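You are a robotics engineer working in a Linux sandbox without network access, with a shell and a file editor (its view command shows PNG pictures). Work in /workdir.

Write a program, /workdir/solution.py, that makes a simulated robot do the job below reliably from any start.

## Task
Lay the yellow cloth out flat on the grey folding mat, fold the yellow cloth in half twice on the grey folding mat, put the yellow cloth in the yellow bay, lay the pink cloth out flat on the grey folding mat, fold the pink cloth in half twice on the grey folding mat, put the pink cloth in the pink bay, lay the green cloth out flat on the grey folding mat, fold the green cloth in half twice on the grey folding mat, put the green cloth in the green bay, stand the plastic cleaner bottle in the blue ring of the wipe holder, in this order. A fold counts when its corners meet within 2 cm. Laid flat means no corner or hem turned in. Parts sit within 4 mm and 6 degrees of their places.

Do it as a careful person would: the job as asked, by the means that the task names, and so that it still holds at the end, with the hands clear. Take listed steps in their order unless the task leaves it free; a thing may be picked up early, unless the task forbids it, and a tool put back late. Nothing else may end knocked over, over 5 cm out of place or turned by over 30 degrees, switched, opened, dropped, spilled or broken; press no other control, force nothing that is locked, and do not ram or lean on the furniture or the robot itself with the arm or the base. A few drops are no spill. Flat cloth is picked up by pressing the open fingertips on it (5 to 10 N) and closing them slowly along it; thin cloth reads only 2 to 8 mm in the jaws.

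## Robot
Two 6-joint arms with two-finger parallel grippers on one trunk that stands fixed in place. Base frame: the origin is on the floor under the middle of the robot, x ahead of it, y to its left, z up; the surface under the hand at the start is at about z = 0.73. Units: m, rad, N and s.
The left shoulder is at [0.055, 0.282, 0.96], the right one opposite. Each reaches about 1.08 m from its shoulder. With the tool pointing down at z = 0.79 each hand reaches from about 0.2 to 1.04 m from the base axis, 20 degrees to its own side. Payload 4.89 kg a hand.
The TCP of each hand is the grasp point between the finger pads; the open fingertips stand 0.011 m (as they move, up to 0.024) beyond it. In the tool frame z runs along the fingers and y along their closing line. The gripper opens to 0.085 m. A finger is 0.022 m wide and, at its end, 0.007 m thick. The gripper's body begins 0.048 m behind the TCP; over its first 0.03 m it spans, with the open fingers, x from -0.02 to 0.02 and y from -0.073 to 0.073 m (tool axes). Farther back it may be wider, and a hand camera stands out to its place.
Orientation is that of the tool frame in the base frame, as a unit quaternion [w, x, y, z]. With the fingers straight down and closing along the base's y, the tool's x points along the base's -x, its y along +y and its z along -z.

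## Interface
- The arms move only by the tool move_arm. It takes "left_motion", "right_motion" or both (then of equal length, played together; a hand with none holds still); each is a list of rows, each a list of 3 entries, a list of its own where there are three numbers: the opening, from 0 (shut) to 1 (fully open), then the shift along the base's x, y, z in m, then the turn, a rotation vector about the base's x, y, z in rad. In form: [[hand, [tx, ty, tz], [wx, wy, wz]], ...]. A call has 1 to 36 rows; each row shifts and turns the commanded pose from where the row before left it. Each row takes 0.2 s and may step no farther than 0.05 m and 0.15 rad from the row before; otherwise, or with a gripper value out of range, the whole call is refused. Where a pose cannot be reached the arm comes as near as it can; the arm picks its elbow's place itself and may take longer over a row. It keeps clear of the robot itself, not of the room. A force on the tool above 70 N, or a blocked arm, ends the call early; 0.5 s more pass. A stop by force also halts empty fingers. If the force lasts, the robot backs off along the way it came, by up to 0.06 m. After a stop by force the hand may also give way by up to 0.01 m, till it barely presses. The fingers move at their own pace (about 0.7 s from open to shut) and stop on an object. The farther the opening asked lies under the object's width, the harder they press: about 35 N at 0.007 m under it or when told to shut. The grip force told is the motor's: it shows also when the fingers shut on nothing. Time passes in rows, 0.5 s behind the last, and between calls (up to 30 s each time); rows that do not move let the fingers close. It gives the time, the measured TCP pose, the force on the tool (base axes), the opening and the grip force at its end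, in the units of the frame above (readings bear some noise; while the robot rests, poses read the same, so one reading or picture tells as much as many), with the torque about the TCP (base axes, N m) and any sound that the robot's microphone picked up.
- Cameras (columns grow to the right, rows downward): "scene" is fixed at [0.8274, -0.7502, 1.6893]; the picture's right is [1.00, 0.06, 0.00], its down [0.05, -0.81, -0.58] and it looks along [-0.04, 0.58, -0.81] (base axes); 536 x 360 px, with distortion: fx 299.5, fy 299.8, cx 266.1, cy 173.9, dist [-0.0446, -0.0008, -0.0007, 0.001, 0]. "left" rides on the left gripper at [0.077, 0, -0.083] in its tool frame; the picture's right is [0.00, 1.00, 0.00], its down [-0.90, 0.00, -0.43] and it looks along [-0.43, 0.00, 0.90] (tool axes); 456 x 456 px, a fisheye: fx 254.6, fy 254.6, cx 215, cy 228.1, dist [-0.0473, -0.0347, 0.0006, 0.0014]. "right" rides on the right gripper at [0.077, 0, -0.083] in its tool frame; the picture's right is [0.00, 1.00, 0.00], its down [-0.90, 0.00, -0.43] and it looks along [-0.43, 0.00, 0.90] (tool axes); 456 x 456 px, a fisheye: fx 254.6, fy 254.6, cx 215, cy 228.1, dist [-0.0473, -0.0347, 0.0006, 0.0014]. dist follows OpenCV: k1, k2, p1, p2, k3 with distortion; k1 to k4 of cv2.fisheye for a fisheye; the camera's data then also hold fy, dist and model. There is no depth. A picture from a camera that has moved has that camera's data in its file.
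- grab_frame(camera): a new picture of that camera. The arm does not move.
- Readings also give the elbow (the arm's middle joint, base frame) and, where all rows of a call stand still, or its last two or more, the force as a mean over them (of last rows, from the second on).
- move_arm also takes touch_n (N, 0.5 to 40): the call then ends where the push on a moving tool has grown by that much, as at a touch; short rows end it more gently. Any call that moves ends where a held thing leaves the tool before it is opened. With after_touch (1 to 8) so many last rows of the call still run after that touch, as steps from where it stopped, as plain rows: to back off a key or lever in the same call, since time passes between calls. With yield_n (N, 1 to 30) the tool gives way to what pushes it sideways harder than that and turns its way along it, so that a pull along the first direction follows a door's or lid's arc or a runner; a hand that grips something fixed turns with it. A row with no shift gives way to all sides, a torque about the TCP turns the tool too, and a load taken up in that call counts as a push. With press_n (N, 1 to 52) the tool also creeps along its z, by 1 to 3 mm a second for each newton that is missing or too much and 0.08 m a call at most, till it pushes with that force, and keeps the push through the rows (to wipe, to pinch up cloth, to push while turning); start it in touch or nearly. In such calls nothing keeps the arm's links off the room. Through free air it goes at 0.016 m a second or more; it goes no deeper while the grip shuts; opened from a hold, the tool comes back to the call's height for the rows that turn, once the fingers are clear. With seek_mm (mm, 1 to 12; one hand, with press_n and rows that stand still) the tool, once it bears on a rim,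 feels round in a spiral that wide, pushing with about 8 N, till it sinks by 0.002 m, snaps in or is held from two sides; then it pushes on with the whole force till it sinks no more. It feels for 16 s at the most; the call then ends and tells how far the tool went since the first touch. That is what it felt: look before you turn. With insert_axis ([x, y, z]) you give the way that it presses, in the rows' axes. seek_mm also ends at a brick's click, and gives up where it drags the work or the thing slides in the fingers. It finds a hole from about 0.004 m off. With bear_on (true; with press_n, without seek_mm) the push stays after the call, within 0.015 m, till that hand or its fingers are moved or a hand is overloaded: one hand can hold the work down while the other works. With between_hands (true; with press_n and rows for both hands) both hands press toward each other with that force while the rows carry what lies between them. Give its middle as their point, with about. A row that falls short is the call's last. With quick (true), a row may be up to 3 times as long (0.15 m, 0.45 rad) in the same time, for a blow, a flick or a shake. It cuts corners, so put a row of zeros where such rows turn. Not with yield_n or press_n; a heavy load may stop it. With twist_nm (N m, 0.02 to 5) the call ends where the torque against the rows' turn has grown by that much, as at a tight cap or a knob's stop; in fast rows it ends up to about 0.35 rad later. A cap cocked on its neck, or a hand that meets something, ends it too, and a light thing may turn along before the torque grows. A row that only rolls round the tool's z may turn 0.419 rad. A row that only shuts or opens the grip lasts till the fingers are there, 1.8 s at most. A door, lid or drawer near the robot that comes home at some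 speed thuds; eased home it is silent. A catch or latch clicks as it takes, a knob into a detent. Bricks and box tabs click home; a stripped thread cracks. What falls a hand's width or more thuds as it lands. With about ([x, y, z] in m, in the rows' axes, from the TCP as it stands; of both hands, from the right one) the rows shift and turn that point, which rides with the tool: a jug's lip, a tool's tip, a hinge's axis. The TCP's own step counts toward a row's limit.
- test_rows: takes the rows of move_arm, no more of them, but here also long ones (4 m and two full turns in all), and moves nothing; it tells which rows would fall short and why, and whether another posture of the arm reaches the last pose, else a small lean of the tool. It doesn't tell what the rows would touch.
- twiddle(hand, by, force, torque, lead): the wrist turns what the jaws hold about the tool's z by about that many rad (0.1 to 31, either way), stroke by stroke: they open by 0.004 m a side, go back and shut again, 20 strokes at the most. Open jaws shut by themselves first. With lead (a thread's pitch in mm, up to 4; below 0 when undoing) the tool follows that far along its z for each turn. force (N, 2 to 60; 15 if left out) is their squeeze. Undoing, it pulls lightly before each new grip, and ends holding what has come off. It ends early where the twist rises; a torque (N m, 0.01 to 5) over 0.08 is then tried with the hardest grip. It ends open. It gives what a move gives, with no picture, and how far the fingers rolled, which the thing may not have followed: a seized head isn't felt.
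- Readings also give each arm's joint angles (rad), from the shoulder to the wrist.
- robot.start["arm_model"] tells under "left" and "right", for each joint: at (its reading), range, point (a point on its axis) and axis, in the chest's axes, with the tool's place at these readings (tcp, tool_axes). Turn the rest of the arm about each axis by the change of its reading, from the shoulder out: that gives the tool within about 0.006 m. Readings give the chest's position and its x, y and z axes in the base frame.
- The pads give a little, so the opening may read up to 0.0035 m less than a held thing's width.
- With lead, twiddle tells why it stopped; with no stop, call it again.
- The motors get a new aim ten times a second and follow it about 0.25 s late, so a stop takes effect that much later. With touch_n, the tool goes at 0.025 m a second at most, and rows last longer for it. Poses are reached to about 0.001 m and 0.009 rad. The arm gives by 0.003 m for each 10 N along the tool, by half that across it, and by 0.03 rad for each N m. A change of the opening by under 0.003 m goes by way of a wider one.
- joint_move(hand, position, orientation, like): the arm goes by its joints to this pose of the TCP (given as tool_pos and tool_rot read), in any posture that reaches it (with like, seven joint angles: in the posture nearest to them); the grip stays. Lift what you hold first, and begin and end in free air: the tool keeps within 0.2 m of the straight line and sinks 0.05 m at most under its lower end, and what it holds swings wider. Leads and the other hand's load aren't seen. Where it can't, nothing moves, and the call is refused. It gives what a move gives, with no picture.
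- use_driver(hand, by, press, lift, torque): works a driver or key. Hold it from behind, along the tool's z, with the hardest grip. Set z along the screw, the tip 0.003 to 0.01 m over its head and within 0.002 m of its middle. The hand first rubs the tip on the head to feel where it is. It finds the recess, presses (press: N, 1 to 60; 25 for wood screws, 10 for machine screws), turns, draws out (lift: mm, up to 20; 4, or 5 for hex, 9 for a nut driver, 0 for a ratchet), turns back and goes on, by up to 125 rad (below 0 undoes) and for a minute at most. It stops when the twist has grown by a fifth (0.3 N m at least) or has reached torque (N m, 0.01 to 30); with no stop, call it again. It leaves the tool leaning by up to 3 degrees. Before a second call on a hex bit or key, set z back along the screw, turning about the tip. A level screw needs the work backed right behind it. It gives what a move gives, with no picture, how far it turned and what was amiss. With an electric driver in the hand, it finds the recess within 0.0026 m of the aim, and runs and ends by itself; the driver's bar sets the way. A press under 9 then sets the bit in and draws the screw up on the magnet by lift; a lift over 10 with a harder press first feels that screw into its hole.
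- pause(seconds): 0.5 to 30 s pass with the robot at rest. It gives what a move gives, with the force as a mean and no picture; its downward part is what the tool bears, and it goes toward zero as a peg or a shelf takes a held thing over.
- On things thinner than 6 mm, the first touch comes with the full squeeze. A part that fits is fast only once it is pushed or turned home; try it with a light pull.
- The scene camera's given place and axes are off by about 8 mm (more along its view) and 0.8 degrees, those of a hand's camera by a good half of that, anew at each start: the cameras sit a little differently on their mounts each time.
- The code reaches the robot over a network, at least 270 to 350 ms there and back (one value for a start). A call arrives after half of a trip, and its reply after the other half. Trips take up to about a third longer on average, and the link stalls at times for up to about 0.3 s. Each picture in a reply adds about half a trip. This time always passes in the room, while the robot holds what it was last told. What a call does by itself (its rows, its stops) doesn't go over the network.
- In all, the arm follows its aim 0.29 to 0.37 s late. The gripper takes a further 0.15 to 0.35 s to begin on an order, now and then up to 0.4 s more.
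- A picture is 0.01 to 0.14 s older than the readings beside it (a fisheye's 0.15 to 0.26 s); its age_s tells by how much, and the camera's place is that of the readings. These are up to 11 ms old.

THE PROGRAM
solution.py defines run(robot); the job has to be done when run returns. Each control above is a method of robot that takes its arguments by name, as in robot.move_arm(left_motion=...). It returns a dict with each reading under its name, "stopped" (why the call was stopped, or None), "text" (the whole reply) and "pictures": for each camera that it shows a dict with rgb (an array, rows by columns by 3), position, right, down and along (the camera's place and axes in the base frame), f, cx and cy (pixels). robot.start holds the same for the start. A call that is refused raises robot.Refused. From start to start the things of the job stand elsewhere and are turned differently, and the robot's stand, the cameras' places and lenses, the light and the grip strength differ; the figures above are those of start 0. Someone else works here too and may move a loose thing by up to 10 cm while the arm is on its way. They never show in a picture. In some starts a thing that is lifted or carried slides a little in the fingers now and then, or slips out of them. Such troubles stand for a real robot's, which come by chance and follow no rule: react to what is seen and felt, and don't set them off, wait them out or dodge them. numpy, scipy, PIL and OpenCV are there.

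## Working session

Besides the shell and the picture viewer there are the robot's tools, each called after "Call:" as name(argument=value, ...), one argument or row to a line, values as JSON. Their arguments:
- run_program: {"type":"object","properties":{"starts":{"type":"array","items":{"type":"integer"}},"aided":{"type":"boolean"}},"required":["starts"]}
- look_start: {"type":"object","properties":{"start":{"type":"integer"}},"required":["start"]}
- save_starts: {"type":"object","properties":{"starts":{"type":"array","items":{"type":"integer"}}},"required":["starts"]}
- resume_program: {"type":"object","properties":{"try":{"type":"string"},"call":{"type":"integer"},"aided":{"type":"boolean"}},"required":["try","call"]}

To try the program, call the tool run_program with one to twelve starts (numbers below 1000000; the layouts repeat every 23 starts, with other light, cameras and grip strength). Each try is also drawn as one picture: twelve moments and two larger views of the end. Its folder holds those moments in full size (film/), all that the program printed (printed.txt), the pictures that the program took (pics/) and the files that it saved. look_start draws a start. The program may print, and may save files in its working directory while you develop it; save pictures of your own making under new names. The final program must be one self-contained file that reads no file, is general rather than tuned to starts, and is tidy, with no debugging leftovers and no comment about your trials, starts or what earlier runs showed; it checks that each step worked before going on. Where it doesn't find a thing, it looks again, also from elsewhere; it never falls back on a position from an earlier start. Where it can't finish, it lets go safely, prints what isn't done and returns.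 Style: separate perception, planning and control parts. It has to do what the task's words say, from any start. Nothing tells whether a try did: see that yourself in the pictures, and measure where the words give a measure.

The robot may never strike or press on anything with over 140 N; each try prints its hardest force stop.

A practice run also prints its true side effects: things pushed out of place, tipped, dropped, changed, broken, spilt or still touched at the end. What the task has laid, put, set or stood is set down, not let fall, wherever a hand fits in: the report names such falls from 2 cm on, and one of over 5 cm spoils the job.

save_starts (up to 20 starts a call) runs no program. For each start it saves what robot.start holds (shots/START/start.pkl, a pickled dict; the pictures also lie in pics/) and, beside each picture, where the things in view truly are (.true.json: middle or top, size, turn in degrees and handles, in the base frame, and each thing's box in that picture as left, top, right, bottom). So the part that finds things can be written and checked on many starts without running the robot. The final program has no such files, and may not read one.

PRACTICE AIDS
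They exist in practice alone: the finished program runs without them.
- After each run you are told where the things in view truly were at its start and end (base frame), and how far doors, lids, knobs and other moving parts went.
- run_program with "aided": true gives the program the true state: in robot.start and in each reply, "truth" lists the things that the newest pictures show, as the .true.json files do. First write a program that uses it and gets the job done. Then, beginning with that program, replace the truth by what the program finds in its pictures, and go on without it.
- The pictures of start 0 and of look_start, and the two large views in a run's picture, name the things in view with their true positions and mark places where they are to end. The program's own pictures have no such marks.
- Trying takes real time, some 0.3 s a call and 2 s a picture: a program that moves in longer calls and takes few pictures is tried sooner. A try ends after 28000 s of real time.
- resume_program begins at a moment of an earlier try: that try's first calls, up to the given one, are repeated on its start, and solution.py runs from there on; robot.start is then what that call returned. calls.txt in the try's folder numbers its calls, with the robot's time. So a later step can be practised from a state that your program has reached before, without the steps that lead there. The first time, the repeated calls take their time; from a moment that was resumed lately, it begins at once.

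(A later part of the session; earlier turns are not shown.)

```bash
cd /workdir; sed -n 360,680p src/3_planning.py
```

```text
            found = self.carry(poses, {hand: grip}, end, way, lay_track(0.32, 0.05))
            if found:
                return found
        return None

    def spread(self, poses, option):
        """Two hands lift the cloth, pull it taut and lay it over the mat.

        A cloth that hangs square is draped: it is let go beyond the table's edge, where the pleats fall open.
        """
        ahead = heading(self.mat.yaw)
        plans = []
        for pair in (option.grips, option.grips[::-1]):
            line = pair[0].xy - pair[1].xy
            turn = abs(wrap(bearing(line) - self.mat.yaw - np.pi / 2))
            side = np.sign(cross(pair[0].facing + pair[1].facing, line))
            if turn < 1.95:
                plans.append((turn + side * option.square, pair, side))
        for _, pair, side in sorted(plans, key=lambda plan: plan[0]):
            width = norm(pair[0].xy - pair[1].xy)
            aside, stretch = max(width - CLOTH_SIDE, 0) / 2, max(option.span - width, 0)
            if option.square:
                grips = [replace(grip, facing=-side * grip.facing, stroke=None) for grip in pair]
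                end = self.mat.point(-self.brink - (0.01 if side < 0 else 0.022), aside)
                found = self.carry(poses, dict(zip(HANDS, grips)), end, -ahead, lay_track(0.21, 0.05), tilt=0.4, stretch=stretch)
                option.kind += 'D' if side < 0 else 'V'  #DBG
            else:
                end = self.mat.point(0.07 * side - 0.012, aside)
                found = self.carry(poses, dict(zip(HANDS, pair)), end, side * ahead, lay_track(0.22, 0.045), stretch=stretch)
            if found:
                return found
        return None

    def tow(self, poses, cloth):
        """Both hands slide a spread cloth by its far corners until it lies in the middle of the mat."""
        ahead, left = self.mat.normals()[:2]
        tips = [tip for tip in cloth.tips if self.inland(tip.xy) > 0.1]
        ends = [max(tips, key=lambda tip: tip.xy @ (ahead + SIDE[hand] * left), default=None) for hand in HANDS]
        if ends[0] is ends[1] or abs(norm(ends[0].xy - ends[1].xy) / CLOTH_SIDE - 1) > 0.12:
            return None
        along, width = unit(ends[0].xy - ends[1].xy), max(norm(ends[0].xy - ends[1].xy), CLOTH_SIDE) + 0.002
        gap, turn = 0.012, wrap(bearing(left) - bearing(along))
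        back, inset = 0.011, 0.012
        grips = {hand: Grip(tip.xy + back * perp(along) - inset * SIDE[hand] * along, perp(along), ahead, LEVEL, gap)
                 for hand, tip in zip(HANDS, ends)}
        goals = {hand: self.mat.point(CLOTH_SIDE / 2 - 0.012 - back, SIDE[hand] * (width / 2 - inset)) for hand in HANDS}
        found = self.slide(poses, grips, goals, turn, PRESS_FORCE,
                           Progress(held=[goal - CLOTH_SIDE * ahead for goal in goals.values()], towed=True))
        if found: log('chosen', 'TOW', {h: (np.round(g.xy, 3).tolist(), round(float(bearing(g.ridge)), 2)) for h, g in grips.items()})  #DBG
        return found

    def smooth(self, poses, cloth, progress):
        """One hand holds a nearly flat cloth down while the other strokes its worst corner or hem outward."""
        depth, xy, out = find_flaws(cloth)[0]
        if depth > 0.04 or any(norm(xy - before) < 0.04 for before in progress.stroked):
            return None
        start = xy - (2 * depth + 0.014) * out
        after = replace(progress, stroked=progress.stroked + [xy])
        for lean in (0.0, 0.15, 0.3, 0.45):
            stroke = Grip(start, perp(out), out, LEVEL, 0.0)
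            hold = Grip(xy - 0.215 * out, out, out, LEVEL, 0.012, lean=lean * out)
            for hand in sorted(HANDS, key=lambda hand: -SIDE[hand] * out[1]):
                found = self.slide(poses, {hand: stroke, OTHER[hand]: hold}, {hand: xy + 0.008 * out}, 0.0, OPT.get('rub', 5.0), after)
                if found:
                    log('chosen', 'RUB%.0f' % (1000 * depth), {h: (np.round(g.xy, 3).tolist(), round(float(bearing(g.ridge)), 2)) for h, g in found.grips.items()})  #DBG
                    return found
        return None

    def stretched(self, lay, top, taut):
        """The stages of a lay for hands that have parted from top to taut; it shifts clear of the holder."""
        apart = unit(top["left"].tip - top["right"].tip)
        before, after = ((poses["left"].tip - poses["right"].tip) @ apart for poses in (top, taut))
        gained = max(after - before - 0.004, 0)
        aside = (max(before + gained, CLOTH_SIDE) - max(before, CLOTH_SIDE)) / 2
        log('STRETCH', after, gained)  #DBG
        return [{hand: reaching(hand, pose.tip + (SIDE[hand] * gained / 2 + aside) * apart, pose.yaw, pose.gap, pose.lean)
                 for hand, pose in stage.items()} for stage in lay]

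    def flatten(self, poses, cloth, progress):
        """The most promising next go at a cloth that does not lie flat on the mat."""
        def rank(option):
            misses = sum(norm(grip.xy - xy) < 0.012 for grip in option.grips for xy in progress.missed)
            return option.score * 0.3 ** misses * np.exp(0.15 * self.random.standard_normal())

        draped = self.inland(cloth.outline).min() < 0.005 and cloth.area > 0.55 * CLOTH_SIDE ** 2
        found = self.tow(poses, cloth) if (draped or is_flat(cloth)) and not progress.towed else None
        if not found and cloth.area > 0.88 * CLOTH_SIDE ** 2 and self.mat.outside(cloth.outline).max() < 0.003:
            found = self.smooth(poses, cloth, progress)
        if found:
            return found
        cloth.tips = [tip for tip in cloth.tips if self.inland(tip.xy) > 0.012]
        options = sorted(flattening_options(cloth, progress.held), key=rank, reverse=True)
        log('options', [(o.kind, round(float(o.score), 2)) for o in options[:6]])  #DBG
        for option in options:
            found = self.spread(poses, option) if len(option.grips) == 2 else self.trail(poses, option.grips[0], cloth)
            if found:
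                log('chosen', option.kind + '%.2f' % option.score, {h: (np.round(g.xy, 3).tolist(), round(float(bearing(g.ridge)), 2)) for h, g in found.grips.items()})  #DBG
                return found
        return None

    # ------------------------------------------------------------ folding and putting away

    def first_fold(self, poses, cloth):
        """Both hands lift the cloth by its middle line and lay it down doubled, turned to suit the next fold."""
        quad = cloth.quad
        sides = {hand: np.argmax(SIDE[hand] * quad.normals @ perp(heading(self.mat.yaw))) for hand in HANDS}
        along = unit(quad.middles[sides["left"]] - quad.middles[sides["right"]])
        for slant, side in product((0.9, 0.7, -0.9, -0.7), (-1, 1)):
            facing, way = -side * perp(along), side * heading(self.mat.yaw + slant)
            grips = {hand: Grip(quad.middles[k] - 0.014 * SIDE[hand] * along - 0.002 * facing, along, facing,
                                -0.008 * SIDE[hand] * along, firm=True) for hand, k in sides.items()}
            found = self.carry(poses, grips, self.mat.point(-0.012) + 0.045 * way, way, lay_track(0.11, 0.06, 0.005))
            if found:
                log('chosen', 'F1', {h: (np.round(g.xy, 3).tolist(), round(float(bearing(g.ridge)), 2)) for h, g in found.grips.items()})  #DBG
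                return found
        return None

    def second_fold(self, poses, cloth, crease):
        """Both hands lift the doubled cloth by its middle line; its crease lies toward crease.

        They lean apart, so that the outer corners of the fingertips pinch right at the cloth's edges.
        A pinch takes only the layer that it touches, so the top hem is first slid off the one under it.
        """
        quad = cloth.quad
        first = np.argmax(quad.normals @ crease)
        along = unit(quad.middles[first] - quad.middles[first - 2])
        ends = [(cloth.border_point(quad.middles[first]), along, 0.005, OPT.get('leanc', 0.3), None),
                (cloth.border_point(quad.middles[first - 2]), -along, 0.004, OPT.get('leanh', 0.3), OPT.get('peel', 0.016) * along)]
        ends.sort(key=lambda end: -end[0][1])
        for more, side, slant in product((0.0, 0.15), (1, -1), (0.0, 0.4, -0.4)):
            way = side * heading(self.mat.yaw + slant)
            facing = perp(along) * np.sign(perp(along) @ way)
            grips = {hand: Grip(xy - (inset + 0.011 * np.cos(lean + more)) * out, out, facing, -0.002 * out,
                                lean=-(lean + more) * out, peel=peel, firm=True)
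                     for hand, (xy, out, inset, lean, peel) in zip(HANDS, ends)}
            found = self.carry(poses, grips, self.mat.point(-0.02) + 0.045 * way, way, lay_track(0.11, 0.06, 0.007))
            if found:
                log('chosen', 'F2', {h: (np.round(g.xy, 3).tolist(), round(float(bearing(g.ridge)), 2)) for h, g in found.grips.items()})  #DBG
                return found
        return None

    def stow(self, poses, cloth, crease, bay):
        """One hand lifts the folded cloth by its crease and lays it in the middle of its bay.

        One finger holds the layers still while the other, on the mat, pushes the crease up against it.
        """
        side = np.argmax(cloth.quad.normals @ crease)
        out = cloth.quad.normals[side]
        bite, gap = 0.034, 0.042
        grip = Grip(cloth.quad.middles[side] + (gap / 2 - bite) * out, perp(out), out, -0.004 * out, gap,
                    lean=-0.06 * out, drift=-(gap / 2 + OPT.get('drift', 0)) * out, least=0.0026, firm=True)
        track = lay_track(0.1, 0.062, 0.01)
        for way in sorted(bay.normals(), key=lambda way: -way @ out):
            found = self.carry(poses, {"right": grip}, bay.centre + 0.05 * way, way,
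                               [(track[0][0], 0.17), *track], bay.z, tilt=0.4)
            if found:
                log('chosen', 'ST', {h: (np.round(g.xy, 3).tolist(), round(float(bearing(g.ridge)), 2)) for h, g in found.grips.items()})  #DBG
                return found
        return None

    def next_go(self, poses, cloth, progress, bay):
        if progress.folds is None:
            return self.flatten(poses, cloth, progress)
        if progress.folds == 0:
            return self.first_fold(poses, cloth)
        if progress.folds == 1:
            return self.second_fold(poses, cloth, progress.crease)
        return self.stow(poses, cloth, progress.crease, bay)

    # ------------------------------------------------------------ the bottle

    def bottle_pose(self, foot, gap, lean):
        """The right hand round the body of an upright bottle whose foot is at this point."""
        yaw = arm_heading("right", foot) + 0.03
        return Pose(foot + BOTTLE_GRIP * UP, yaw, gap, lean * heading(yaw))

    def bottle_track(self, foot, ring):
        """Where the bottle's foot goes on its way over the ring: low round the holder, if that way is free."""
        ahead, over = heading(self.mat.yaw), at(ring.centre, ring.top + 0.018)
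        beyond = max(bay.centre @ ahead + bay.side / 2 for bay in self.bays.values()) + HOLDER_WALL + BOTTLE_WIDTH / 2 + 0.014
        beside = ring.centre + 0.06 * unit(foot[:2] - ring.centre)
        low = [foot[:2], foot[:2] + max(beyond - foot[:2] @ ahead, 0) * ahead, beside + (beyond - beside @ ahead) * ahead]
        line = np.vstack([np.linspace(a, b, 12) for a, b in zip(low, low[1:])])
        if self.off_holder(line).min() < HOLDER_WALL + BOTTLE_WIDTH / 2 + 0.003:
            low = low[:1]
        return [at(xy, foot[2] + 0.008) for xy in low] + [at(low[-1], over[2]), over]

    def bottle_lean(self, foot):
        """The least lean with which the right hand reaches the bottle and can lift it, or None."""
        for lean in np.arange(0.75, 1.2, 0.025):
            if all(spare_reach("right", self.bottle_pose(foot + rise * UP, OPEN, lean)) > 0.003 for rise in (0, 0.04)):
                return lean
        return None


@dataclass
class Option:
    """A way to take hold of a cloth: one grip to trail it by, or two to spread it by."""
    score: float
    grips: list
    span: float = 0.0       # up to which two hands may part
    square: bool = False    # whether the cloth will hang from two neighbouring corners at its full width
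    kind: str = ''  #DBG


def corner_grip(tip, facing):
    """A pleat along the line that halves a corner."""
    out = tip.outward
    return Grip(tip.xy - 0.021 * out, out, facing, -0.009 * out, stroke=0.014 * out)


def hem_grip(xy, out, facing):
    """A pleat across a hem, just inside it."""
    return Grip(xy - 0.011 * out, out, facing, -0.008 * out, stroke=0.008 * out)


def peg_grip(xy, front, aside):
    """A pleat along the front hem, right at its end: the cloth then hangs at its full width, as if pegged out."""
    return Grip(xy - (PINCH_GAP / 2 + 0.012) * front - 0.011 * aside, aside, front, -0.005 * (front + aside),
                stroke=0.045 * front + 0.003 * aside)


def corner_beliefs(cloth, held):
    """Each tip with the belief (0..1) that it is one of the cloth's four corners."""
    def hung(points):
        """How far points lie from the line between the held ones."""
        line = np.linspace(held[0], held[-1], 20)
        return norm(points[..., None, :] - line).min(-1)

    for tip in cloth.tips:
        pleated = 0.45 * bell(tip.angle - 0.8, 0.35) * min(tip.straight / 0.025, 1)
        # Only a corner gets this far from the rest of the cloth, and a corner hangs lowest.
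        far_out = 0.7 * np.clip((norm(cloth.outline - tip.xy).max() / CLOTH_SIDE - 1.1) / 0.15, 0, 1)
        lowest = 0.45 * bell(hung(cloth.outline).max() - hung(tip.xy), 0.012) if held else 0.0
        belief = 1 - (1 - max(tip.cornerness, pleated, 0.04)) * (1 - max(far_out, lowest) * (tip.angle < 2.1))
        yield belief * (1.0 if cloth.room(tip.xy - 0.02 * tip.outward) > 0.04 else 0.1), tip


def front_of(cloth, a, b):
    """Across the line between two points, away from the cloth's middle."""
    normal = perp(unit(a - b))
    return normal * (1 if normal @ (a - cloth.centre) > 0 else -1)


def pair_option(cloth, a, b, belief):
    """Spreading the cloth by two tips, taken for the ends of one hem."""
    distance, along, front = norm(a.xy - b.xy), unit(a.xy - b.xy), front_of(cloth, a.xy, b.xy)
    border = cloth.border(a.xy, b.xy)
    bulge = (cloth.outline[border] - a.xy) @ front
    score = (belief * (0.25 + 0.75 * bell(max(bulge.max(), 0), 0.03)) * (0.4 + 0.6 * bell(distance - CLOTH_SIDE, 0.04))
             * (0.6 + 0.4 * np.mean(cloth.shade[border] < 0.12)))
    grips, pegs = [], 0
    for tip, aside in ((a, along), (b, -along)):
        hem, flank = sorted(tip.legs, key=lambda leg: leg @ aside)
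        if abs(tip.angle - np.pi / 2) < 0.35 and tip.straight > 0.02 and hem @ aside < -0.5 and flank @ front < 0:
            own_front = unit(-flank + np.sign(perp(hem) @ -flank) * perp(hem))
            grips.append(peg_grip(tip.xy, own_front, perp(own_front) * np.sign(perp(own_front) @ -hem)))
            pegs += 1
        else:
            grips.append(corner_grip(tip, turned(tip.outward, np.pi / 4 * np.sign(cross(aside, front)))))
    taut = distance > 0.98 * CLOTH_SIDE and np.abs(bulge).max() < 0.006
    deep = ((a.xy - cloth.outline) @ front).max() > 0.62 * CLOTH_SIDE
    return Option(score, grips, 0.0 if taut else 1.36 * CLOTH_SIDE, pegs == 2 and deep,
                  kind='P%d_' % pegs,  #DBG
                  )


def kite_options(cloth, head, tail, belief):
    """Spreading a drawn-out cloth by one end and by a hem near the other, which lets a free corner hang lowest."""
    for way in (1, -1):
        run = cloth.run(tail, way)
        length = norm(run[-1] - run[0])
        if length > 0.045:
            i = max(min(len(run) - 24, 150), 35)
            out = -way * perp(unit(run[min(i + 9, len(run) - 1)] - run[i - 9]))
            along = unit(head.xy - run[i])
            front = perp(along) * np.sign(perp(along) @ out)
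            yield Option(0.5 * belief * (0.4 + 0.6 * bell(tail.angle - np.pi / 2, 0.4)) * min(0.3 + length / 0.14, 1.2),
                         [corner_grip(head, front), hem_grip(run[i], out, front)], 1.36 * CLOTH_SIDE,
                         kind='K',  #DBG
                         )


def flattening_options(cloth, held):
    cover = cloth.area / CLOTH_SIDE ** 2
    crumpled = np.clip((0.7 - cover) / 0.2, 0.1, 1)
    corners = list(corner_beliefs(cloth, held))
    for belief, tip in corners:
        again = any(norm(tip.xy - xy) < 0.05 for xy in held)
        yield Option((0.02 + 0.13 * belief) * crumpled * (0.3 if again else 1), [corner_grip(tip, -tip.outward)],
                     kind='T',  #DBG
                     )
    for angle in (0.0, np.pi / 2, 0.8, -0.8):
        yield Option(0.002, [Grip(cloth.centre, heading(angle), heading(angle), 0.01 * heading(angle))],
                     kind='C',  #DBG
                     )
    for (belief_a, a), (belief_b, b) in combinations(corners, 2):
        distance, belief = norm(a.xy - b.xy) / CLOTH_SIDE, np.sqrt(belief_a * belief_b)
        if 0.72 < distance < 1.1:
            fresh = sum(all(norm(tip.xy - xy) > 0.06 for xy in held) for tip in (a, b))
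            yield pair_option(cloth, a, b, belief * (0.6 + cover) * (0.3, 0.75, 1.0)[fresh])
        elif distance > 1.12:
            yield from kite_options(cloth, a, b, belief * crumpled)
            yield from kite_options(cloth, b, a, belief * crumpled)
        # Held by a corner and by any far point, the cloth lets a neighbour of that corner hang lowest.
        if distance > 0.55 and not all(any(norm(tip.xy - xy) < 0.05 for xy in held) for tip in (a, b)):
            front = front_of(cloth, a.xy, b.xy)
            yield Option((0.17 * max(belief_a, belief_b) + 0.1 * belief) * min(distance + 0.1, 1) * crumpled,
                         [corner_grip(a, front), corner_grip(b, front)], 1.36 * CLOTH_SIDE,
                         kind='S',  #DBG
                         )
```

```bash
cd /workdir; cat src/4_control.py; cat dev/x14.py; cat dev/build.py
```

```text
# ======================================================================================
# Control
# ======================================================================================

TROUBLE = ("its limit", "left the tool", "blocked")     # words in the robot's reasons for a stop
GOES, BOTTLE_GOES = 45, 6       # at each cloth and at the bottle, before giving up


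class Setback(Exception):
    """A step did not work out."""


class Arms:
    """Plays stages on the robot and keeps track of the commanded poses."""

    def __init__(self, robot):
        self.robot = robot
        self.reading = robot.start
        self.mounts = {camera: np.zeros(6) for camera in (*HANDS, "scene")}
        self.poses = {hand: Pose.measured(self.reading[hand + "_tool_pos"], self.reading[hand + "_tool_rot"], OPEN, 0.0)
                      for hand in HANDS}
        self.n = 0; self.t0 = time.time(); self.tag = ''  #DBG

    def gap(self, hand):
        return self.reading[hand + "_finger_gap"]

    def measured(self, hand):
        pose = self.poses[hand]
        return Pose.measured(self.reading[hand + "_tool_pos"], self.reading[hand + "_tool_rot"], pose.gap, pose.yaw)

    def move(self, *stages, hands=HANDS, settle=False, stride=0.045, **options):
        """Returns whether a touch or search that was asked for ended the move; any other early end is a setback."""
        track = [self.poses, *steps(self.poses, [*stages, *[{}] * (2 * settle)], stride)]
        for first in range(0, len(track) - 1, 36):
            part = track[first:first + 37]
            rows = {hand + "_motion": [self.row(a[hand], b[hand]) for a, b in zip(part, part[1:])] for hand in hands}
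            try:
                self.reading = self.robot.move_arm(**rows, **options)
            except self.robot.Refused as refusal:
                raise Setback(f"a move was refused: {refusal}") from refusal
            self.poses = dict(part[-1])
            stopped = self.reading["stopped"]
            r = self.reading  #DBG
            log('t', r['time_s'], 'real', int(time.time() - self.t0), 'rows', len(part) - 1, options, [l[:150] for l in r['text'].split('\n') if not l.startswith(('left_', 'right_', 'chest', 'time_s', 'left joints', 'right joints', 'truth'))])  #DBG
            for h in hands: log('    ', h, r[h + '_tool_pos'], 'err', np.round(1000 * (np.array(r[h + '_tool_pos']) - self.poses[h].pos), 1), 'yaw %.2f lean %.2f' % (self.poses[h].yaw, norm(self.poses[h].lean)), 'F', r[h + '_ft_force'], 'gap', r[h + '_finger_gap'], r[h + '_finger_force'])  #DBG
            astray = any(norm(self.measured(hand).pos - self.poses[hand].pos) > 0.02 for hand in hands)
            at_rest = settle and first + 37 >= len(track)
            if stopped or astray or at_rest or "press_n" in options:
                for hand in hands:
                    give = 0.0003 * max(self.reading[hand + "_ft_force"][2], 0) * ("press_n" in options)
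                    self.poses[hand] = self.measured(hand).moved(-give * UP)
            if stopped and options.keys() & {"touch_n", "seek_mm"} and not any(word in stopped for word in TROUBLE):
                return True
            if stopped or (astray and "press_n" not in options):
                raise Setback(stopped or "a hand fell short of its goal")
        return False

    @staticmethod
    def row(a, b):
        turn = cv2.Rodrigues(b.axes @ a.axes.T)[0].ravel()
        return [float(min(b.gap / OPEN, 1)), (b.pos - a.pos).tolist(), turn.tolist()]

    def look(self, camera):
        picture = self.robot.grab_frame(camera=camera)["pictures"][camera]
        self.n += 1; log('look', self.n, camera, self.tag)  #DBG
        pickle.dump({'pic': picture, 'mount': self.mounts[camera]}, open('f%03d_%s_%s.pkl' % (self.n, camera, self.tag), 'wb'))  #DBG
        return View(camera, picture, self.mounts[camera])


class Job:
    """The steps of the job, each checked before the next."""

    def __init__(self, robot):
        self.arms = Arms(robot)
        self.plan = Planner()
        self.ring = None

    # ------------------------------------------------------------ moving and looking

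    def go(self, goal, first=()):
        """Takes the stages in first, then a free way to the goal, and comes to rest."""
        poses = self.arms.poses
        for stage in first:
            poses = {**poses, **stage}
        route = self.plan.route(poses, goal)
        if route is None:
            if first:
                self.arms.move(*first)
            raise Setback("there is no free way for the hands")
        self.arms.move(*first, *route, settle=True)

    def views_from(self, goal, cameras=HANDS):
        if any(norm(pose.pos - self.arms.poses[hand].pos) + abs(pose.yaw - self.arms.poses[hand].yaw) > 0.03
               for hand, pose in goal.items()):
            self.go(goal)
        return [self.arms.look(camera) for camera in cameras]

    def views_of(self, xy, hand=None):
        hand, goals = self.plan.viewpoints(xy, hand)
        goals.sort(key=lambda goal: norm(goal[hand].pos - self.arms.poses[hand].pos))
        return [self.views_from(goal, [hand])[0] for goal in goals]

    def search(self, finder, views, what):
        """What finder makes of the views at hand, else of views from further places over the table."""
        found = finder(views)
        for ahead, left in ((0.75, 0.15), (0.92, 0.15), (0.75, 0.33), (0.92, 0.42), (0.7, 0.55)):
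            if found is None:
                goal = {hand: self.plan.lookout(hand, [ahead, min(left * SIDE[hand], 0.36)], height=0.28) for hand in HANDS}
                found = finder(self.views_from(goal, (*HANDS, "scene")))
        if found is None:
            raise Setback(f"the {what} is not to be seen")
        return found

    def survey(self):
        """Finds the mat, the bays and the ring, and calibrates the hand cameras on the mat's edges."""
        def first(finder):
            return lambda views: next((found for found in map(finder, views) if found is not None), None)

        self.arms.tag = 'cal'  #DBG
        plan, scene = self.plan, self.arms.look("scene")
        plan.mat = self.search(first(find_mat), [scene], "mat")
        views = [view for goal in plan.calibration_poses() for view in self.views_from(goal)]
        plan.mat, mounts = calibrate(views, first(find_mat)(views) or plan.mat)
        self.arms.mounts.update(mounts)
        plan.brink = find_brink(views, plan.mat)
        log('mat', plan.mat, mounts, plan.brink)  #DBG
        for colour in CLOTHS:
            plan.bays[colour] = self.search(first(lambda view: find_bay(view, colour)), views + [scene], colour + " bay")
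        self.arms.tag = 'bays'  #DBG
        holder = np.mean([bay.centre for bay in plan.bays.values()], axis=0)
        close = self.views_of(holder + [0.05, 0])
        for colour, bay in plan.bays.items():
            nearest_first = sorted(close, key=lambda view: norm(view.place[:2] - bay.centre))
            plan.bays[colour] = first(lambda view: find_bay(view, colour))(nearest_first) or bay
        self.ring = self.search(lambda seen: find_ring(seen, holder), close, "blue ring")
        plan.cap = find_cap(views + close + [scene])
        log('bays', plan.bays, 'cap', plan.cap, self.ring)  #DBG

    def see(self, colour):
        """The cloth of this colour as it lies now."""
        plan = self.plan
        views = self.views_from(plan.watch())
        cap = find_cap(views)
        plan.cap = plan.cap if cap is None else cap
        spot = self.search(lambda seen: spot_cloth(seen, colour, plan.bays[colour]), views, colour + " cloth")
        if plan.mat.outside(spot) > 0.0:
            views = self.views_of(spot)
        cloth = find_cloth(views, colour, Grid(spot, 0.25, 0.001), plan.mat.z, plan.bays)
        if cloth is None:
            raise Setback(f"the {colour} cloth is not where it was spotted")
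        q = cloth.quad  #DBG
        log('SEE', self.arms.tag, 'area %.4f' % cloth.area, 'centre', q.centre, 'sides', q.sides, 'gaps', q.gaps, 'stray', q.stray, 'skew', q.skew, 'yaw', wrap(bearing(q.normals[0]), np.pi / 2))  #DBG
        return cloth

    # ------------------------------------------------------------ handling cloth

    def peel(self, hand, pose, shift):
        """Slides the top layer a little way off the one under it and comes back to the pose."""
        start, lifted = pose.moved(at(0.3 * shift, 0)), 0.008 * UP
        self.arms.move({hand: start}, {}, {}, {}, {hand: start.moved(at(shift, 0))}, {},
                       hands=[hand], stride=0.004, press_n=PRESS_FORCE)
        self.arms.move({hand: self.arms.poses[hand].moved(lifted)}, {hand: pose.moved(lifted)}, {hand: pose}, hands=[hand], settle=True)
        self.peek(hand)  #DBG
        if OPT.get('hem') not in ('L', 'L2'):
            return pose
        arms, lifted, narrow = self.arms, 0.016 * UP, OPT.get('narrow', 0.02)
        arms.move({hand: pose}, {}, {}, {hand: pose.moved(gap=OPT.get('ridge', 0.012))}, hands=[hand], press_n=PRESS_FORCE)
        again = pose.moved(at(1.3 * shift, 0), narrow) if OPT['hem'] == 'L' else pose.moved(at(0.7 * shift, 0), narrow)
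        arms.move({hand: arms.poses[hand].moved(0.004 * UP)}, {hand: pose.moved(lifted, narrow)}, {}, {hand: again.moved(lifted)}, {hand: again}, hands=[hand], settle=True)
        self.peek(hand)  #DBG
        if OPT['hem'] == 'L':
            back = again.moved(at(-OPT.get('back', 1.0) * shift, 0))
            arms.move({}, {}, {}, {hand: back}, {}, hands=[hand], stride=0.004, press_n=6)
            self.peek(hand)  #DBG
            again = replace(back, pos=at(back.pos, arms.poses[hand].pos[2]))
        return again

    def peek(self, hand):  #DBG
        if OPT.get('peek'): tag = self.arms.tag; self.arms.tag = 'p' + tag; self.arms.look(hand); self.arms.tag = tag  #DBG

    def closeup(self, xy):  #DBG
        tag = self.arms.tag; self.arms.tag = 'c' + tag  #DBG
        self.views_from({'right': self.plan.lookout('right', xy + [0.06, 0], height=0.09), 'left': self.plan.park('left')}, ['right']); self.arms.tag = tag  #DBG

    def shut(self, targets, grips):
        """Presses the open fingertips on the cloth, shuts them, and eases off so that they grip in full."""
        arms, hands = self.arms, list(targets)
        closing = [{hand: pose.moved(gap=0.0) for hand, pose in targets.items()}]
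        if any(grips[hand].drift is not None for hand in hands):
            closing = [{hand: pose.moved(at(share * grips[hand].drift, 0), (1 - share) * pose.gap)
                        for hand, pose in targets.items()} for share in np.linspace(0, 1, 9)[1:]] + [{}, {}]
        arms.move(targets, {}, {}, *closing, hands=hands, press_n=PRESS_FORCE)
        arms.move({hand: arms.measured(hand).moved(0.0005 * UP) for hand in hands}, {}, hands=hands)
        weak = [hand for hand in hands if arms.reading[hand + "_finger_force"] < 15
                and arms.gap(hand) > (0.0013 if grips[hand].firm else 0.005)]
        if weak:
            eased = {hand: arms.poses[hand].moved(0.0012 * UP) for hand in weak}
            arms.move(eased, {hand: pose.moved(gap=arms.gap(hand) + 0.004) for hand, pose in eased.items()}, eased, {}, hands=weak)

    def pinch(self, handling):
        """Pinches the cloth at each grip; a miss is tried again further in."""
        arms, grips = self.arms, handling.grips
        arms.move(*handling.approach, settle=True)
        targets = handling.approach[-1]
        for _ in range(2):
            self.shut({hand: pose if grips[hand].peel is None else self.peel(hand, pose, grips[hand].peel)
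                       for hand, pose in targets.items()}, grips)
            targets = {hand: pose.moved(at(grips[hand].inward, 0), pose.gap + 0.004)
                       for hand, pose in targets.items() if arms.gap(hand) < 0.0013}
            log('PINCH', {h: arms.gap(h) for h in grips})  #DBG
            if not targets:
                return
            arms.move({hand: arms.poses[hand].moved(0.012 * UP) for hand in targets},
                      {hand: pose.moved(0.012 * UP) for hand, pose in targets.items()}, {}, {}, targets, hands=list(targets))
        raise Setback("the fingers shut on nothing")

    def handle(self, handling):
        """Pinches the cloth up, lays it down, lets go and returns where the fingers left it."""
        arms, hands = self.arms, list(handling.grips)
        self.pinch(handling)
        if any(arms.gap(hand) < grip.least for hand, grip in handling.grips.items()):
            raise Setback("the fingers hold too few of the layers")
        stride = OPT.get('slow', 0.045) if OPT.get('folds') else 0.045  #DBG
        arms.move(*handling.lift, hands=hands, stride=stride)  #DBG
#FINAL        arms.move(*handling.lift, hands=hands)
        lay = handling.lay
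        if handling.stretch > 0:
            top = dict(arms.poses)
            apart = unit(top["left"].tip - top["right"].tip) * handling.stretch / 2
            arms.move({hand: top[hand].moved(SIDE[hand] * apart) for hand in HANDS}, touch_n=2.0)
            lay = self.plan.stretched(lay, top, arms.poses)
        if OPT.get('peek'): tag = arms.tag; arms.tag = 'p' + tag; [arms.look(h) for h in hands]; arms.tag = tag  #DBG
        if any(arms.gap(hand) < 0.001 for hand in hands):
            raise Setback("the cloth slipped out")
        arms.move(*lay, hands=hands, stride=stride)  #DBG
#FINAL        arms.move(*lay, hands=hands)
        self.release(hands, handling.strokes)
        return [pose.tip[:2] for pose in lay[-1].values()]

    def slide(self, slide):
        """Presses the fingertips on the cloth, slides them and lifts them off again."""
        arms = self.arms
        arms.move(*slide.approach, settle=True)
        arms.move({}, {}, {}, {}, slide.goal, {}, stride=0.012 if len(slide.goal) == 2 else 0.007, press_n=slide.force)
        self.go(self.plan.watch(), [{hand: pose.moved(rise * UP) for hand, pose in arms.poses.items()} for rise in (0.008, 0.03)])

    def release(self, hands, strokes=None):
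        """Lets go, drawing the pleats flat along the strokes, and brings the hands back over the mat."""
        arms, stages = self.arms, []
        held = {hand: arms.poses[hand] for hand in hands}
        if strokes:
            def opening(share, gap):
                return {hand: pose.moved(at(share * strokes[hand], 0) + (tip_length(0) - tip_length(gap)) * pose.axis, gap)
                        for hand, pose in held.items()}
            arms.move({}, {}, opening(0.0, 0.012), opening(0.4, PINCH_GAP + 0.004), opening(1.0, PINCH_GAP + 0.004),
                      hands=hands, stride=0.008, press_n=4)
        else:
            stages = [{hand: pose.moved(0.002 * UP, arms.gap(hand) + 0.014) for hand, pose in held.items()}, {}, {}, {}]
        poses = {**arms.poses, **(stages[0] if stages else {})}
        back = {hand: poses[hand].moved(-0.03 * poses[hand].axis) for hand in hands}
        up = {hand: reaching(hand, pose.tip + 0.06 * UP, pose.yaw, pose.gap, pose.lean) for hand, pose in back.items()}
        self.go(self.plan.watch(), [*stages, back, up])

    def recover(self):
        """After a setback: lays down what a hand still holds and clears the hands."""
        arms = self.arms
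        holding = [hand for hand in HANDS if arms.poses[hand].gap == 0 and arms.gap(hand) > 0.001
                   and arms.poses[hand].tip[2] > TABLE_Z + 0.04][:1]
        free = {hand: arms.poses[hand].moved(gap=0.03) for hand in HANDS if hand not in holding}
        raised = {hand: reaching(hand, at(pose.tip, max(pose.tip[2], TABLE_Z + 0.15)), pose.yaw, pose.gap, pose.lean)
                  for hand, pose in {**arms.poses, **free}.items()}
        arms.move(free, {}, {}, raised)
        for hand in holding:
            end, way = list(self.plan.lanes())[4 + (hand == "right")]
            lane = [{hand: reaching(hand, at(end - back * way, self.plan.mat.z + height), arms.poses[hand].yaw, 0.0)}
                    for back, height in lay_track(0.3, 0.02)]
            self.go({OTHER[hand]: self.plan.park(OTHER[hand]), **lane[0]})
            arms.move(*lane[1:], hands=[hand])
            self.release([hand])

    def folds_of(self, cloth, progress):
        """How often the cloth is neatly folded on the mat, given how it was before the last go; else None."""
        if self.plan.mat.outside(cloth.quad.corners).max() > 0.003:
            return None
        if is_flat(cloth):
            return 0
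        if progress.folds == 0 and is_halved(cloth):
            return 1
        if progress.folds == 1 and is_quartered(cloth, progress.crease, progress.middle):
            return 2
        return None

    def put_away(self, colour):
        """Lays a cloth flat, folds it twice and stows it; after a step that fails it lays it flat anew."""
        plan, arms, bay = self.plan, self.arms, self.plan.bays[colour]
        progress, upset = Progress(), False
        for _ in range(GOES):
            self.count = getattr(self, 'count', -1) + 1; arms.tag = '%s%d' % (colour[0], self.count); OPT.get('vary', lambda: 0)()  #DBG
            go = None
            try:
                if upset:
                    self.recover()
                    upset = False
                cloth = self.see(colour)
                if progress.folds == 1: self.closeup(cloth.quad.centre)  #DBG
                progress.folds = self.folds_of(cloth, progress)
                log('FOLDS', progress.folds); OPT['peek'] = progress.folds in (1, ); OPT['folds'] = progress.folds; OPT.get('cap', lambda f: 0)(progress.folds)  #DBG
                go = plan.next_go(arms.poses, cloth, progress, bay)
                if go is None:
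                    raise Setback("no grip on the cloth can be reached")
                if isinstance(go, Slide):
                    self.slide(go)
                    progress = go.after
                else:
                    held = self.handle(go)
                    middle = next(xy for xy, grip in zip(held, go.grips.values()) if grip.peel is None)
                    progress = Progress(progress.folds, go.way, middle, held)
                if progress.folds == 2: arms.tag = 'bay' + arms.tag; self.closeup(bay.centre)  #DBG
                if progress.folds == 2 and is_stowed(self.views_of(bay.centre), colour, bay):
                    return
            except Setback as setback:  #DBG
                log('SETBACK', setback)  #DBG
#FINAL            except Setback:
                tried = [grip.xy for grip in go.grips.values()] if go else []
                progress, upset = Progress(held=progress.held, missed=progress.missed + tried), True
        raise Setback(f"the {colour} cloth would not lie as it should")

    # ------------------------------------------------------------ the bottle

    def see_cap(self, views=()):
        """The middle of the bottle's cap, from close by."""
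        plan = self.plan
        if plan.cap is not None:
            views = self.views_of(plan.cap[:2] - [0.15, 0], "right")
        rough = self.search(find_cap, views, "bottle")
        if plan.cap is None or norm(rough - plan.cap) > 0.06:
            plan.cap = rough
            close = find_cap(self.views_of(rough[:2] - [0.15, 0], "right"))
            rough = rough if close is None else close
        plan.cap = rough
        log('CAP', rough)  #DBG
        return rough

    def grasp_bottle(self, cap):
        """Takes the upright bottle by its body; returns where its foot is and the hand's lean."""
        plan, arms = self.plan, self.arms
        foot = at(cap, cap[2] - CAP_HEIGHT if cap[2] - CAP_HEIGHT > TABLE_Z + 0.012 else TABLE_Z)
        lean = plan.bottle_lean(foot)
        if lean is None:
            raise Setback("the bottle is out of reach")
        grasp = plan.bottle_pose(foot, OPEN, lean)
        if not shows_cap(self.views_from({"right": grasp.moved(-0.1 * grasp.axis)}, ["right"])[0], cap):
            raise Setback("the bottle is not where it was")
        arms.move({"right": grasp}, hands=["right"], stride=0.02, settle=True)
        arms.move({"right": grasp.moved(gap=0.0)}, hands=["right"], settle=True)
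        if abs(arms.gap("right") - BOTTLE_WIDTH) > 0.008:
            raise Setback("the fingers missed the bottle")
        return foot, lean

    def seat_bottle(self, foot, lean):
        """Carries the held bottle over the ring and feels it in; if it won't go in, back to where it stood."""
        plan, arms = self.plan, self.arms

        def foot_height():
            return arms.measured("right").pos[2] - BOTTLE_GRIP - HOLDER_FLOOR_Z

        track = [{"right": plan.bottle_pose(point, 0.0, lean)} for point in plan.bottle_track(foot, self.ring)]
        arms.move(*track, hands=["right"], stride=0.03, settle=True)
        arms.look('right')  #DBG
        self.lower_bottle()
        log('FOOT', foot_height())  #DBG
        if foot_height() > 0.015:
            arms.move({}, {}, hands=["right"], press_n=10, seek_mm=8, insert_axis=[0, 0, -1])
            log('FOOT', foot_height())  #DBG
        if foot_height() > 0.022:
            arms.move(*track[::-1], hands=["right"], stride=0.03, settle=True)
            raise Setback("the bottle does not go into the ring")
        self.free_bottle()
        plan.cap = at(self.ring.centre, HOLDER_FLOOR_Z + CAP_HEIGHT)

    def lower_bottle(self):
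        """Lowers the held bottle until it stands on something."""
        pose = self.arms.poses["right"]
        self.arms.move({"right": replace(pose, pos=at(pose.pos, TABLE_Z + BOTTLE_GRIP - 0.005))},
                       hands=["right"], stride=0.004, touch_n=4.0)

    def free_bottle(self):
        pose = self.arms.poses["right"].moved(gap=OPEN)
        self.arms.move({"right": pose}, {}, {"right": pose.moved(-0.12 * pose.axis)}, hands=["right"], stride=0.02)

    def stand_bottle(self):
        """Stands the bottle in its ring and looks whether it is there."""
        arms = self.arms
        arms.tag = 'bottle'  #DBG
        for _ in range(BOTTLE_GOES):
            try:
                cap = self.see_cap()
                if norm(cap[:2] - self.ring.centre) < 0.01 and abs(cap[2] - CAP_HEIGHT - HOLDER_FLOOR_Z) < 0.012:
                    return
                if cap[2] < TABLE_Z + 0.09: raise Setback('lying')  #DBG
                self.seat_bottle(*self.grasp_bottle(cap))
            except Setback as setback:  #DBG
                log('SETBACK', setback)  #DBG
#FINAL            except Setback:
                if arms.poses["right"].gap == 0 and arms.gap("right") > BOTTLE_WIDTH / 2:
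                    self.lower_bottle()
                self.free_bottle()
        raise Setback("the bottle would not stand in its ring")

    def let_go(self):
        """Leaves the hands empty and away from the work, as far as the robot still can."""
        with suppress(Setback):
            self.recover()
        with suppress(Setback):
            self.go({hand: self.plan.park(hand) for hand in HANDS})


def run(robot):
    job = Job(robot)
    todo = [f"the {colour} cloth is not folded and in its bay" for colour in CLOTHS] + ["the bottle is not in its ring"]
    try:
        job.survey()
        for colour in CLOTHS:
            job.put_away(colour)
            todo.pop(0)
        job.stand_bottle()
        print("All three cloths lie folded in their bays, and the bottle stands in its ring.")
    except Setback as setback:
        job.let_go()
        print(f"Stopped, as {setback}. Not done: {'; '.join(todo)}.")

_job = run
def run(robot):
    k = int(round(robot.start['pictures']['scene']['f'] * 100))
    rng = np.random.default_rng(k + 3); t0 = time.time()
    def vary():
        hem = str(rng.choice(['L', 'L', 'L2', 'M']))
        OPT.update(hem=hem, slow=0.035, rub=float(rng.choice([3.0, 7.0])), drift=float(rng.choice([0, 0.007])), narrow=float(rng.choice([0.016, 0.022])),
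                   **(dict(peel=0.013, leanh=0.1, leanc=0.5) if hem == 'M' else dict(peel=0.018, leanh=0.3, leanc=0.3)))
        log('MODE', {k: v for k, v in OPT.items() if not callable(v)})
    def cap(folds):
        if time.time() - t0 > 1800 and folds is None: raise KeyboardInterrupt
    OPT.update(vary=vary, cap=cap)
    try: _job(robot)
    except KeyboardInterrupt: print('time cap')
"""python3 dev/build.py [experiment.py | final] -> solution.py"""
import sys, glob, re
src = ''.join(open(f).read() for f in sorted(glob.glob('/workdir/src/[1-9]_*.py')))
arg = sys.argv[1] if len(sys.argv) > 1 else ''
if arg == 'final':
    src = ''.join(l for l in src.splitlines(True) if not l.rstrip().endswith('#DBG'))
    src = src.replace('#FINAL', '')
    assert 'OPT' not in src and 'log(' not in src.replace('np.log(', '')
else:
    src += (open(arg).read() if arg else '') + open('/workdir/dev/guard.py').read()
open('/workdir/solution.py', 'w').write(src); print(len(src.splitlines()), 'lines')
```

```bash
cd /workdir; cat dev/sl.py; cat dev/lib.py; cat dev/f3.py; ls; ls runs 2>/dev/null | tail -3
```

```text
import re,glob,sys
for d in sorted(glob.glob(f'/workdir/runs/{sys.argv[1]}_start*')):
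    for b in re.split(r'\n(?=MODE)',open(d+'/log.txt').read()):
        if 'chosen ST' not in b: continue
        M=eval(b.split('\n')[0][5:]); t=b[b.index('chosen ST'):]
        g=[(round(1000*float(l.split()[-2]),1),round(float(l.split()[-1]))) for l in t.splitlines() if l.startswith('     right') and float(l.split()[-2])<0.02]
        print(d[-2:],re.search(r'SEE (\w+)',b).group(1),{k:M.get(k) for k in sys.argv[2:]},g,re.findall(r'STOWED (\S+)',b))
import sys,glob,os,re
sys.path.insert(0,'/workdir/dev'); from montage import montage
os.chdir('/tmp')
exec(''.join(open(f).read() for f in sorted(glob.glob('/workdir/src/[1-3]_*.py'))))
def log(*a): pass
MAT=Square(np.array([0.795,-0.055]),0,0.33,0.733); HOLD=[Square(np.array(c),0,0.166,0.735) for c in ([0.903,-0.335],[0.725,-0.335],[0.725,-0.513])]
def load(f):
    d=pickle.load(open(f,'rb')); return View(os.path.basename(f).split('_')[1],d['pic'],d['mount'])
def files(run,k,tag='*'): return sorted(glob.glob(f'/workdir/runs/{run}_start{k}/f[0-9]*_{tag}.pkl'))
def logtext(run,k): return open(f'/workdir/runs/{run}_start{k}/log.txt').read()
def ortho(v,D,z=0.734): return np.ascontiguousarray(D.warp(v,z).astype(np.uint8)[...,::-1])
def save(ims,cols,lab): cv2.imwrite('/workdir/view/m.png',montage(ims,cols,lab))
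"""python3 dev/f3.py RUN S lo hi [mode]: second folds: peeks (peel, ridge, unpeel), hanging, result, bay"""
exec(open('/workdir/dev/lib.py').read())
run=sys.argv[1]; S=int(sys.argv[2]); lo,hi=int(sys.argv[3]),int(sys.argv[4]); sel=sys.argv[5] if len(sys.argv)>5 else '.'; ims=[];lab=[]; rows=[]
Z=np.zeros((S,S,3),np.uint8)
def sharp(g,a=1.2): g=g.astype(np.float32); return np.clip(g+a*(g-cv2.GaussianBlur(g,(0,0),5)),0,255).astype(np.uint8)
def top(k,tag,c,h,z=0.737):
    F=files(run,k,tag)
    return sharp(ortho(load(F[-1]),Grid(c,h,2*h/S),z)) if F else Z
for d in sorted(glob.glob(f'/workdir/runs/{run}_start*'),key=lambda d:int(d.split('start')[-1])):
    k=d.split('start')[-1]; B=re.split(r'\n(?=MODE)',logtext(run,k))
    for i,b in enumerate(B):
        if 'chosen F2' not in b or i+1>=len(B): continue
        tag=re.search(r'SEE (\w+)',b).group(1); m=re.search(r'SEE (\w+) area \S+ centre (\[.*?\])',B[i+1]); M=eval(b.split('\n')[0][5:])
        if not m or not re.search(sel,M.get('hem','')): continue
        ok='FOLDS 2' in B[i+1]
        gaps=' '.join('/'.join('%.1f'%(1000*g) for g in eval(x).values()) for x in re.findall(r'PINCH (.*)',b))
        Ln=b[b.rindex('PINCH'):].splitlines() if 'PINCH' in b else []
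        lift='/'.join('%.1f'%(1000*float(l.split()[-2])) for l in Ln[2:4] if ' gap ' in l)
        rows.append((M.get('hem'),k,tag,M,ok,gaps,lift,m,'SETBACK' in b))
rows.sort(key=lambda r:r[0])
for hem,k,tag,M,ok,gaps,lift,m,x in rows[lo:hi]:
    P=files(run,k,'p'+tag); n=len(P); hang=[f for f in P[-2:] if 'left' in f] if any('right' in f for f in P) else []; P=P[:-2] if hang else P
    for j in range(3):
        ims.append(cv2.resize(sharp(load(P[j]).rgb[150:330,125:305,::-1]),(S,S),interpolation=cv2.INTER_CUBIC) if j<len(P) else Z); lab.append([f"{k} {tag} {hem} n{M.get('narrow')}",gaps,lift][j])
    ims.append(cv2.resize(load(hang[0]).rgb[106:406,65:365,::-1],(S,S),interpolation=cv2.INTER_CUBIC) if hang else Z); lab.append('')
    ims.append(top(k,'c'+m.group(1),np.array(eval(m.group(2))),0.09) if not x else Z); lab.append('OK' if ok else 'X' if x else 'no')
    ims.append(top(k,'cbay'+m.group(1),HOLD['ypg'.index(tag[0])].centre,0.09,0.739)); lab.append('')
print(len(rows)); save(ims,6,lab)
dev
pics
runs
shots
solution.py
src
start0
view
014_start44
014_start45
014_start46
```

```bash
cd /workdir; python3 dev/sl.py 014 drift | head -40; cat dev/mock.py | head -80
```

```text
36 y9 {'drift': 0.007} [(6.4, 7), (2.8, 38), (2.8, 38), (2.8, 37)] ['0.976']
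36 p19 {'drift': 0.0} [(7.2, 12), (5.9, 8), (3.7, 10), (3.1, 10), (3.1, 10)] ['0.9597']
37 y12 {'drift': 0.007} [(4.6, 7), (4.4, 6), (3.0, 16), (3.0, 16), (3.0, 16)] ['0.9554']
38 y15 {'drift': 0.007} [(3.2, 24), (3.2, 24), (3.2, 24), (3.2, 24)] ['0.9238']
38 p24 {'drift': 0.0} [(4.7, 24), (4.0, 24), (4.0, 24), (4.0, 24)] ['0.9162']
40 y14 {'drift': 0.0} [(3.2, 21), (3.2, 20), (3.2, 21), (3.2, 21)] ['0.9342']
41 y10 {'drift': 0.0} [(7.8, 7), (7.4, 4), (4.2, 10), (4.2, 9), (4.2, 9)] ['0.9309']
42 y10 {'drift': 0.007} [(7.6, 7), (2.5, 37)] []
43 y6 {'drift': 0.0} [(6.0, 5), (2.8, 32), (2.8, 32), (2.8, 32)] ['0.9349']
45 y7 {'drift': 0.0} [(7.3, 16), (5.8, 14), (4.4, 21), (3.9, 21), (4.4, 21)] ['0.9311']
46 y6 {'drift': 0.0} [(7.1, 12), (4.1, 32), (4.1, 32), (4.1, 32)] ['0.9594']
"""Kinematic stand-in for the robot: checks row limits and reach, draws a flat world. For smoke tests only."""
import sys, os, pickle, json, runpy, tempfile, shutil
import numpy as np, cv2
from scipy.spatial.transform import Rotation as R
B=runpy.run_path('/workdir/dev/base.py')
class Refused(Exception): pass
COL={'pink':(190,100,130),'green':(60,140,80),'yellow':(190,160,40)}
sq=lambda c,h:np.array(c)+np.array(h)*np.array([[1,1],[1,-1],[-1,-1],[-1,1]])
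BAY={'yellow':[0.903,-0.335],'pink':[0.725,-0.335],'green':[0.725,-0.513]}
PILE={'yellow':[0.74,0.22],'pink':[0.97,0.2],'green':[0.814,0.395]}
KITE=np.array([[0.745,-0.2],[0.82,0.06],[0.75,0.14],[0.68,0.07]])
def rot(P,a):
    c=P.mean(0); return c+(P-c)@np.array([[np.cos(a),np.sin(a)],[-np.sin(a),np.cos(a)]])
SEQ=[None,KITE,np.array([[0.88,-0.18],[0.85,0.06],[0.72,0.12],[0.63,-0.1]]),sq([0.687,-0.055],[0.098,0.128]),sq([0.785,-0.055],0.128),rot(sq([0.783,-0.055],[0.065,0.128]),0.9),sq([0.775,-0.055],0.065),"bay"]
class Mock:
    Refused=Refused
    def __init__(s,k=0):
        s.start=pickle.load(open(f'/workdir/shots/{k}/start.pkl','rb'))
        T={t['name']:t for t in json.load(open(f'/workdir/shots/{k}/pics/000_scene.true.json'))['things']}
        s.bottle=np.array([*T['plastic cleaner bottle']['centre'][:2],0.73]); s.inhand=None
        s.p={h:np.array(s.start[h+'_tool_pos']) for h in B['HANDS']}
        s.R={h:R.from_quat(np.roll(s.start[h+'_tool_rot'],-1)) for h in B['HANDS']}
        s.g={h:1 for h in B['HANDS']}; s.t=0; s.stage={c:0 for c in COL}; s.held=None
        s.G=B['Grid']([0.9,0],np.array([0.5,0.8]),0.001); s.draw()
    def shape(s,c):
        P=SEQ[min(s.stage[c],7)]
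        return np.array(PILE[c])+0.075*np.array([[1,0.1],[0,-1],[-1,0],[0.1,1]]) if P is None else sq(BAY[c],0.062) if isinstance(P,str) else P
    def cur(s): return next((c for c in ('yellow','pink','green') if s.stage[c]<7),'green')
    def draw(s):
        w=np.full(s.G.shape+(3,),85,np.uint8)
        def poly(P,c): cv2.fillPoly(w,[np.round(s.G.px(np.array(P))).astype(np.int32)],c)
        poly(sq([0.291,0],[0.3,0.8]),(110,105,95)); poly(sq([0.795,-0.055],0.165),(175,175,172)); poly(sq([0.814,-0.424],0.184),(200,200,200))
        for c,p in BAY.items(): poly(sq(p,0.083),COL[c]); poly(sq(p,0.068),(200,200,200))
        for c in COL: poly(s.shape(c),COL[c])
        s.w=w
    def reply(s,stopped=None,**kw):
        r=dict(stopped=stopped,text='',time_s=round(s.t,1),pictures={})
        for h in s.p:
            r[h+'_tool_pos']=s.p[h].tolist(); r[h+'_tool_rot']=np.roll(s.R[h].as_quat(),1).tolist()
            r[h+'_ft_force']=r[h+'_mean force']=[0,0,6.0 if 'press_n' in kw else 0]; r[h+'_moment']=[0,0,0]
            r[h+'_finger_gap']=max(s.g[h]*0.085,0.049 if s.inhand is not None and h=='right' else 0.003); r[h+'_finger_force']=30*(s.g[h]==0)
        return r
    def move_arm(s,left_motion=None,right_motion=None,**kw):
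        M={h:m for h,m in (('left',left_motion),('right',right_motion)) if m is not None}
        assert len({len(m) for m in M.values()})==1
        json.dumps([M,kw]); n=len(next(iter(M.values()))); assert 1<=n<=36
        worst={h:1 for h in M}; near=1; stopped=None
        for i in range(n):
            for h,m in M.items():
                g,d,w=m[i]; assert 0<=g<=1 and np.linalg.norm(d)<=0.05 and np.linalg.norm(w)<=0.15,(m[i])
                if 'touch_n' in kw and len(M)==2: d=np.array(d)*0.2; stopped='as much as was asked'
                s.p[h]=s.p[h]+d; s.R[h]=R.from_rotvec(w)*s.R[h]
                if s.inhand is not None and h=='right':
                    s.bottle=s.p[h]+s.inhand
                    if s.bottle[2]<0.735 and 'touch_n' in kw: s.p[h][2]+=0.735-s.bottle[2]; s.bottle[2]=0.735; stopped='as much as was asked'
                    if g>0.6: s.inhand=None
                elif h=='right' and g<0.55<s.g[h] and np.linalg.norm(s.p[h][:2]-s.bottle[:2])<0.02: s.inhand=s.bottle-s.p[h]
                elif g==0 and s.g[h]>0: s.held=s.cur()
                elif g>0 and s.g[h]==0 and s.held: s.stage[s.held]+=1; s.held=None; s.draw()
                s.g[h]=g; worst[h]=min(worst[h],B['reach_margin'](h,s.p[h],s.R[h]))
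            near=min(near,np.linalg.norm(s.p['left']-s.p['right']))
        s.t+=0.2*n+1.2
        if 'press_n' in kw and len(M)==2 and all(np.linalg.norm(np.sum([r[1] for r in m],0))>0.07 for m in M.values()):
            c=s.cur(); s.stage[c]+=1; s.draw()
        for h in M:
            if worst[h]<0.001: print('t',round(s.t,1),'REACH',h,round(worst[h],3),s.p[h].round(3))
        if near<0.14: print('t',round(s.t,1),'NEAR',near)
        return s.reply(stopped,**kw)
    def pause(s,seconds): s.t+=seconds; return s.reply()
    def grab_frame(s,camera):
        pic=dict(s.start['pictures'][camera]); s.t+=0.5
        if camera!='scene':
            T=s.R[camera]; pic['position']=s.p[camera]+T.apply([0.077,0,-0.083]); pic['right']=T.apply([0,1,0]); pic['down']=T.apply([-0.903,0,-0.4296]); pic['along']=T.apply([-0.4296,0,0.903])
        v=B['View'](pic); H,W=pic['rgb'].shape[:2]
        m=s.G.px(v.on_plane(np.indices((H,W))[::-1].reshape(2,-1).T,0.733)).reshape(H,W,2).astype(np.float32)
        im=cv2.remap(s.w,m,None,cv2.INTER_LINEAR)
        def cyl(c,r,z0,z1,col):
            P=np.array([[c[0]+r*np.cos(a),c[1]+r*np.sin(a),z] for a in np.arange(0,6.3,0.2) for z in (z0,z1)])
            if (B['unit'](P[0]-v.place)@v.axes[2])>0.4: cv2.fillPoly(im,[cv2.convexHull(np.round(v.project(P)*8).astype(np.int32))],col,shift=3)
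        cyl([0.903,-0.513],0.035,0.735,0.77,(25,85,150)); b=s.bottle; cyl(b,0.025,b[2],b[2]+0.1,(200,200,200)); cyl(b,0.0125,b[2]+0.11,b[2]+0.132,(200,50,15))
```

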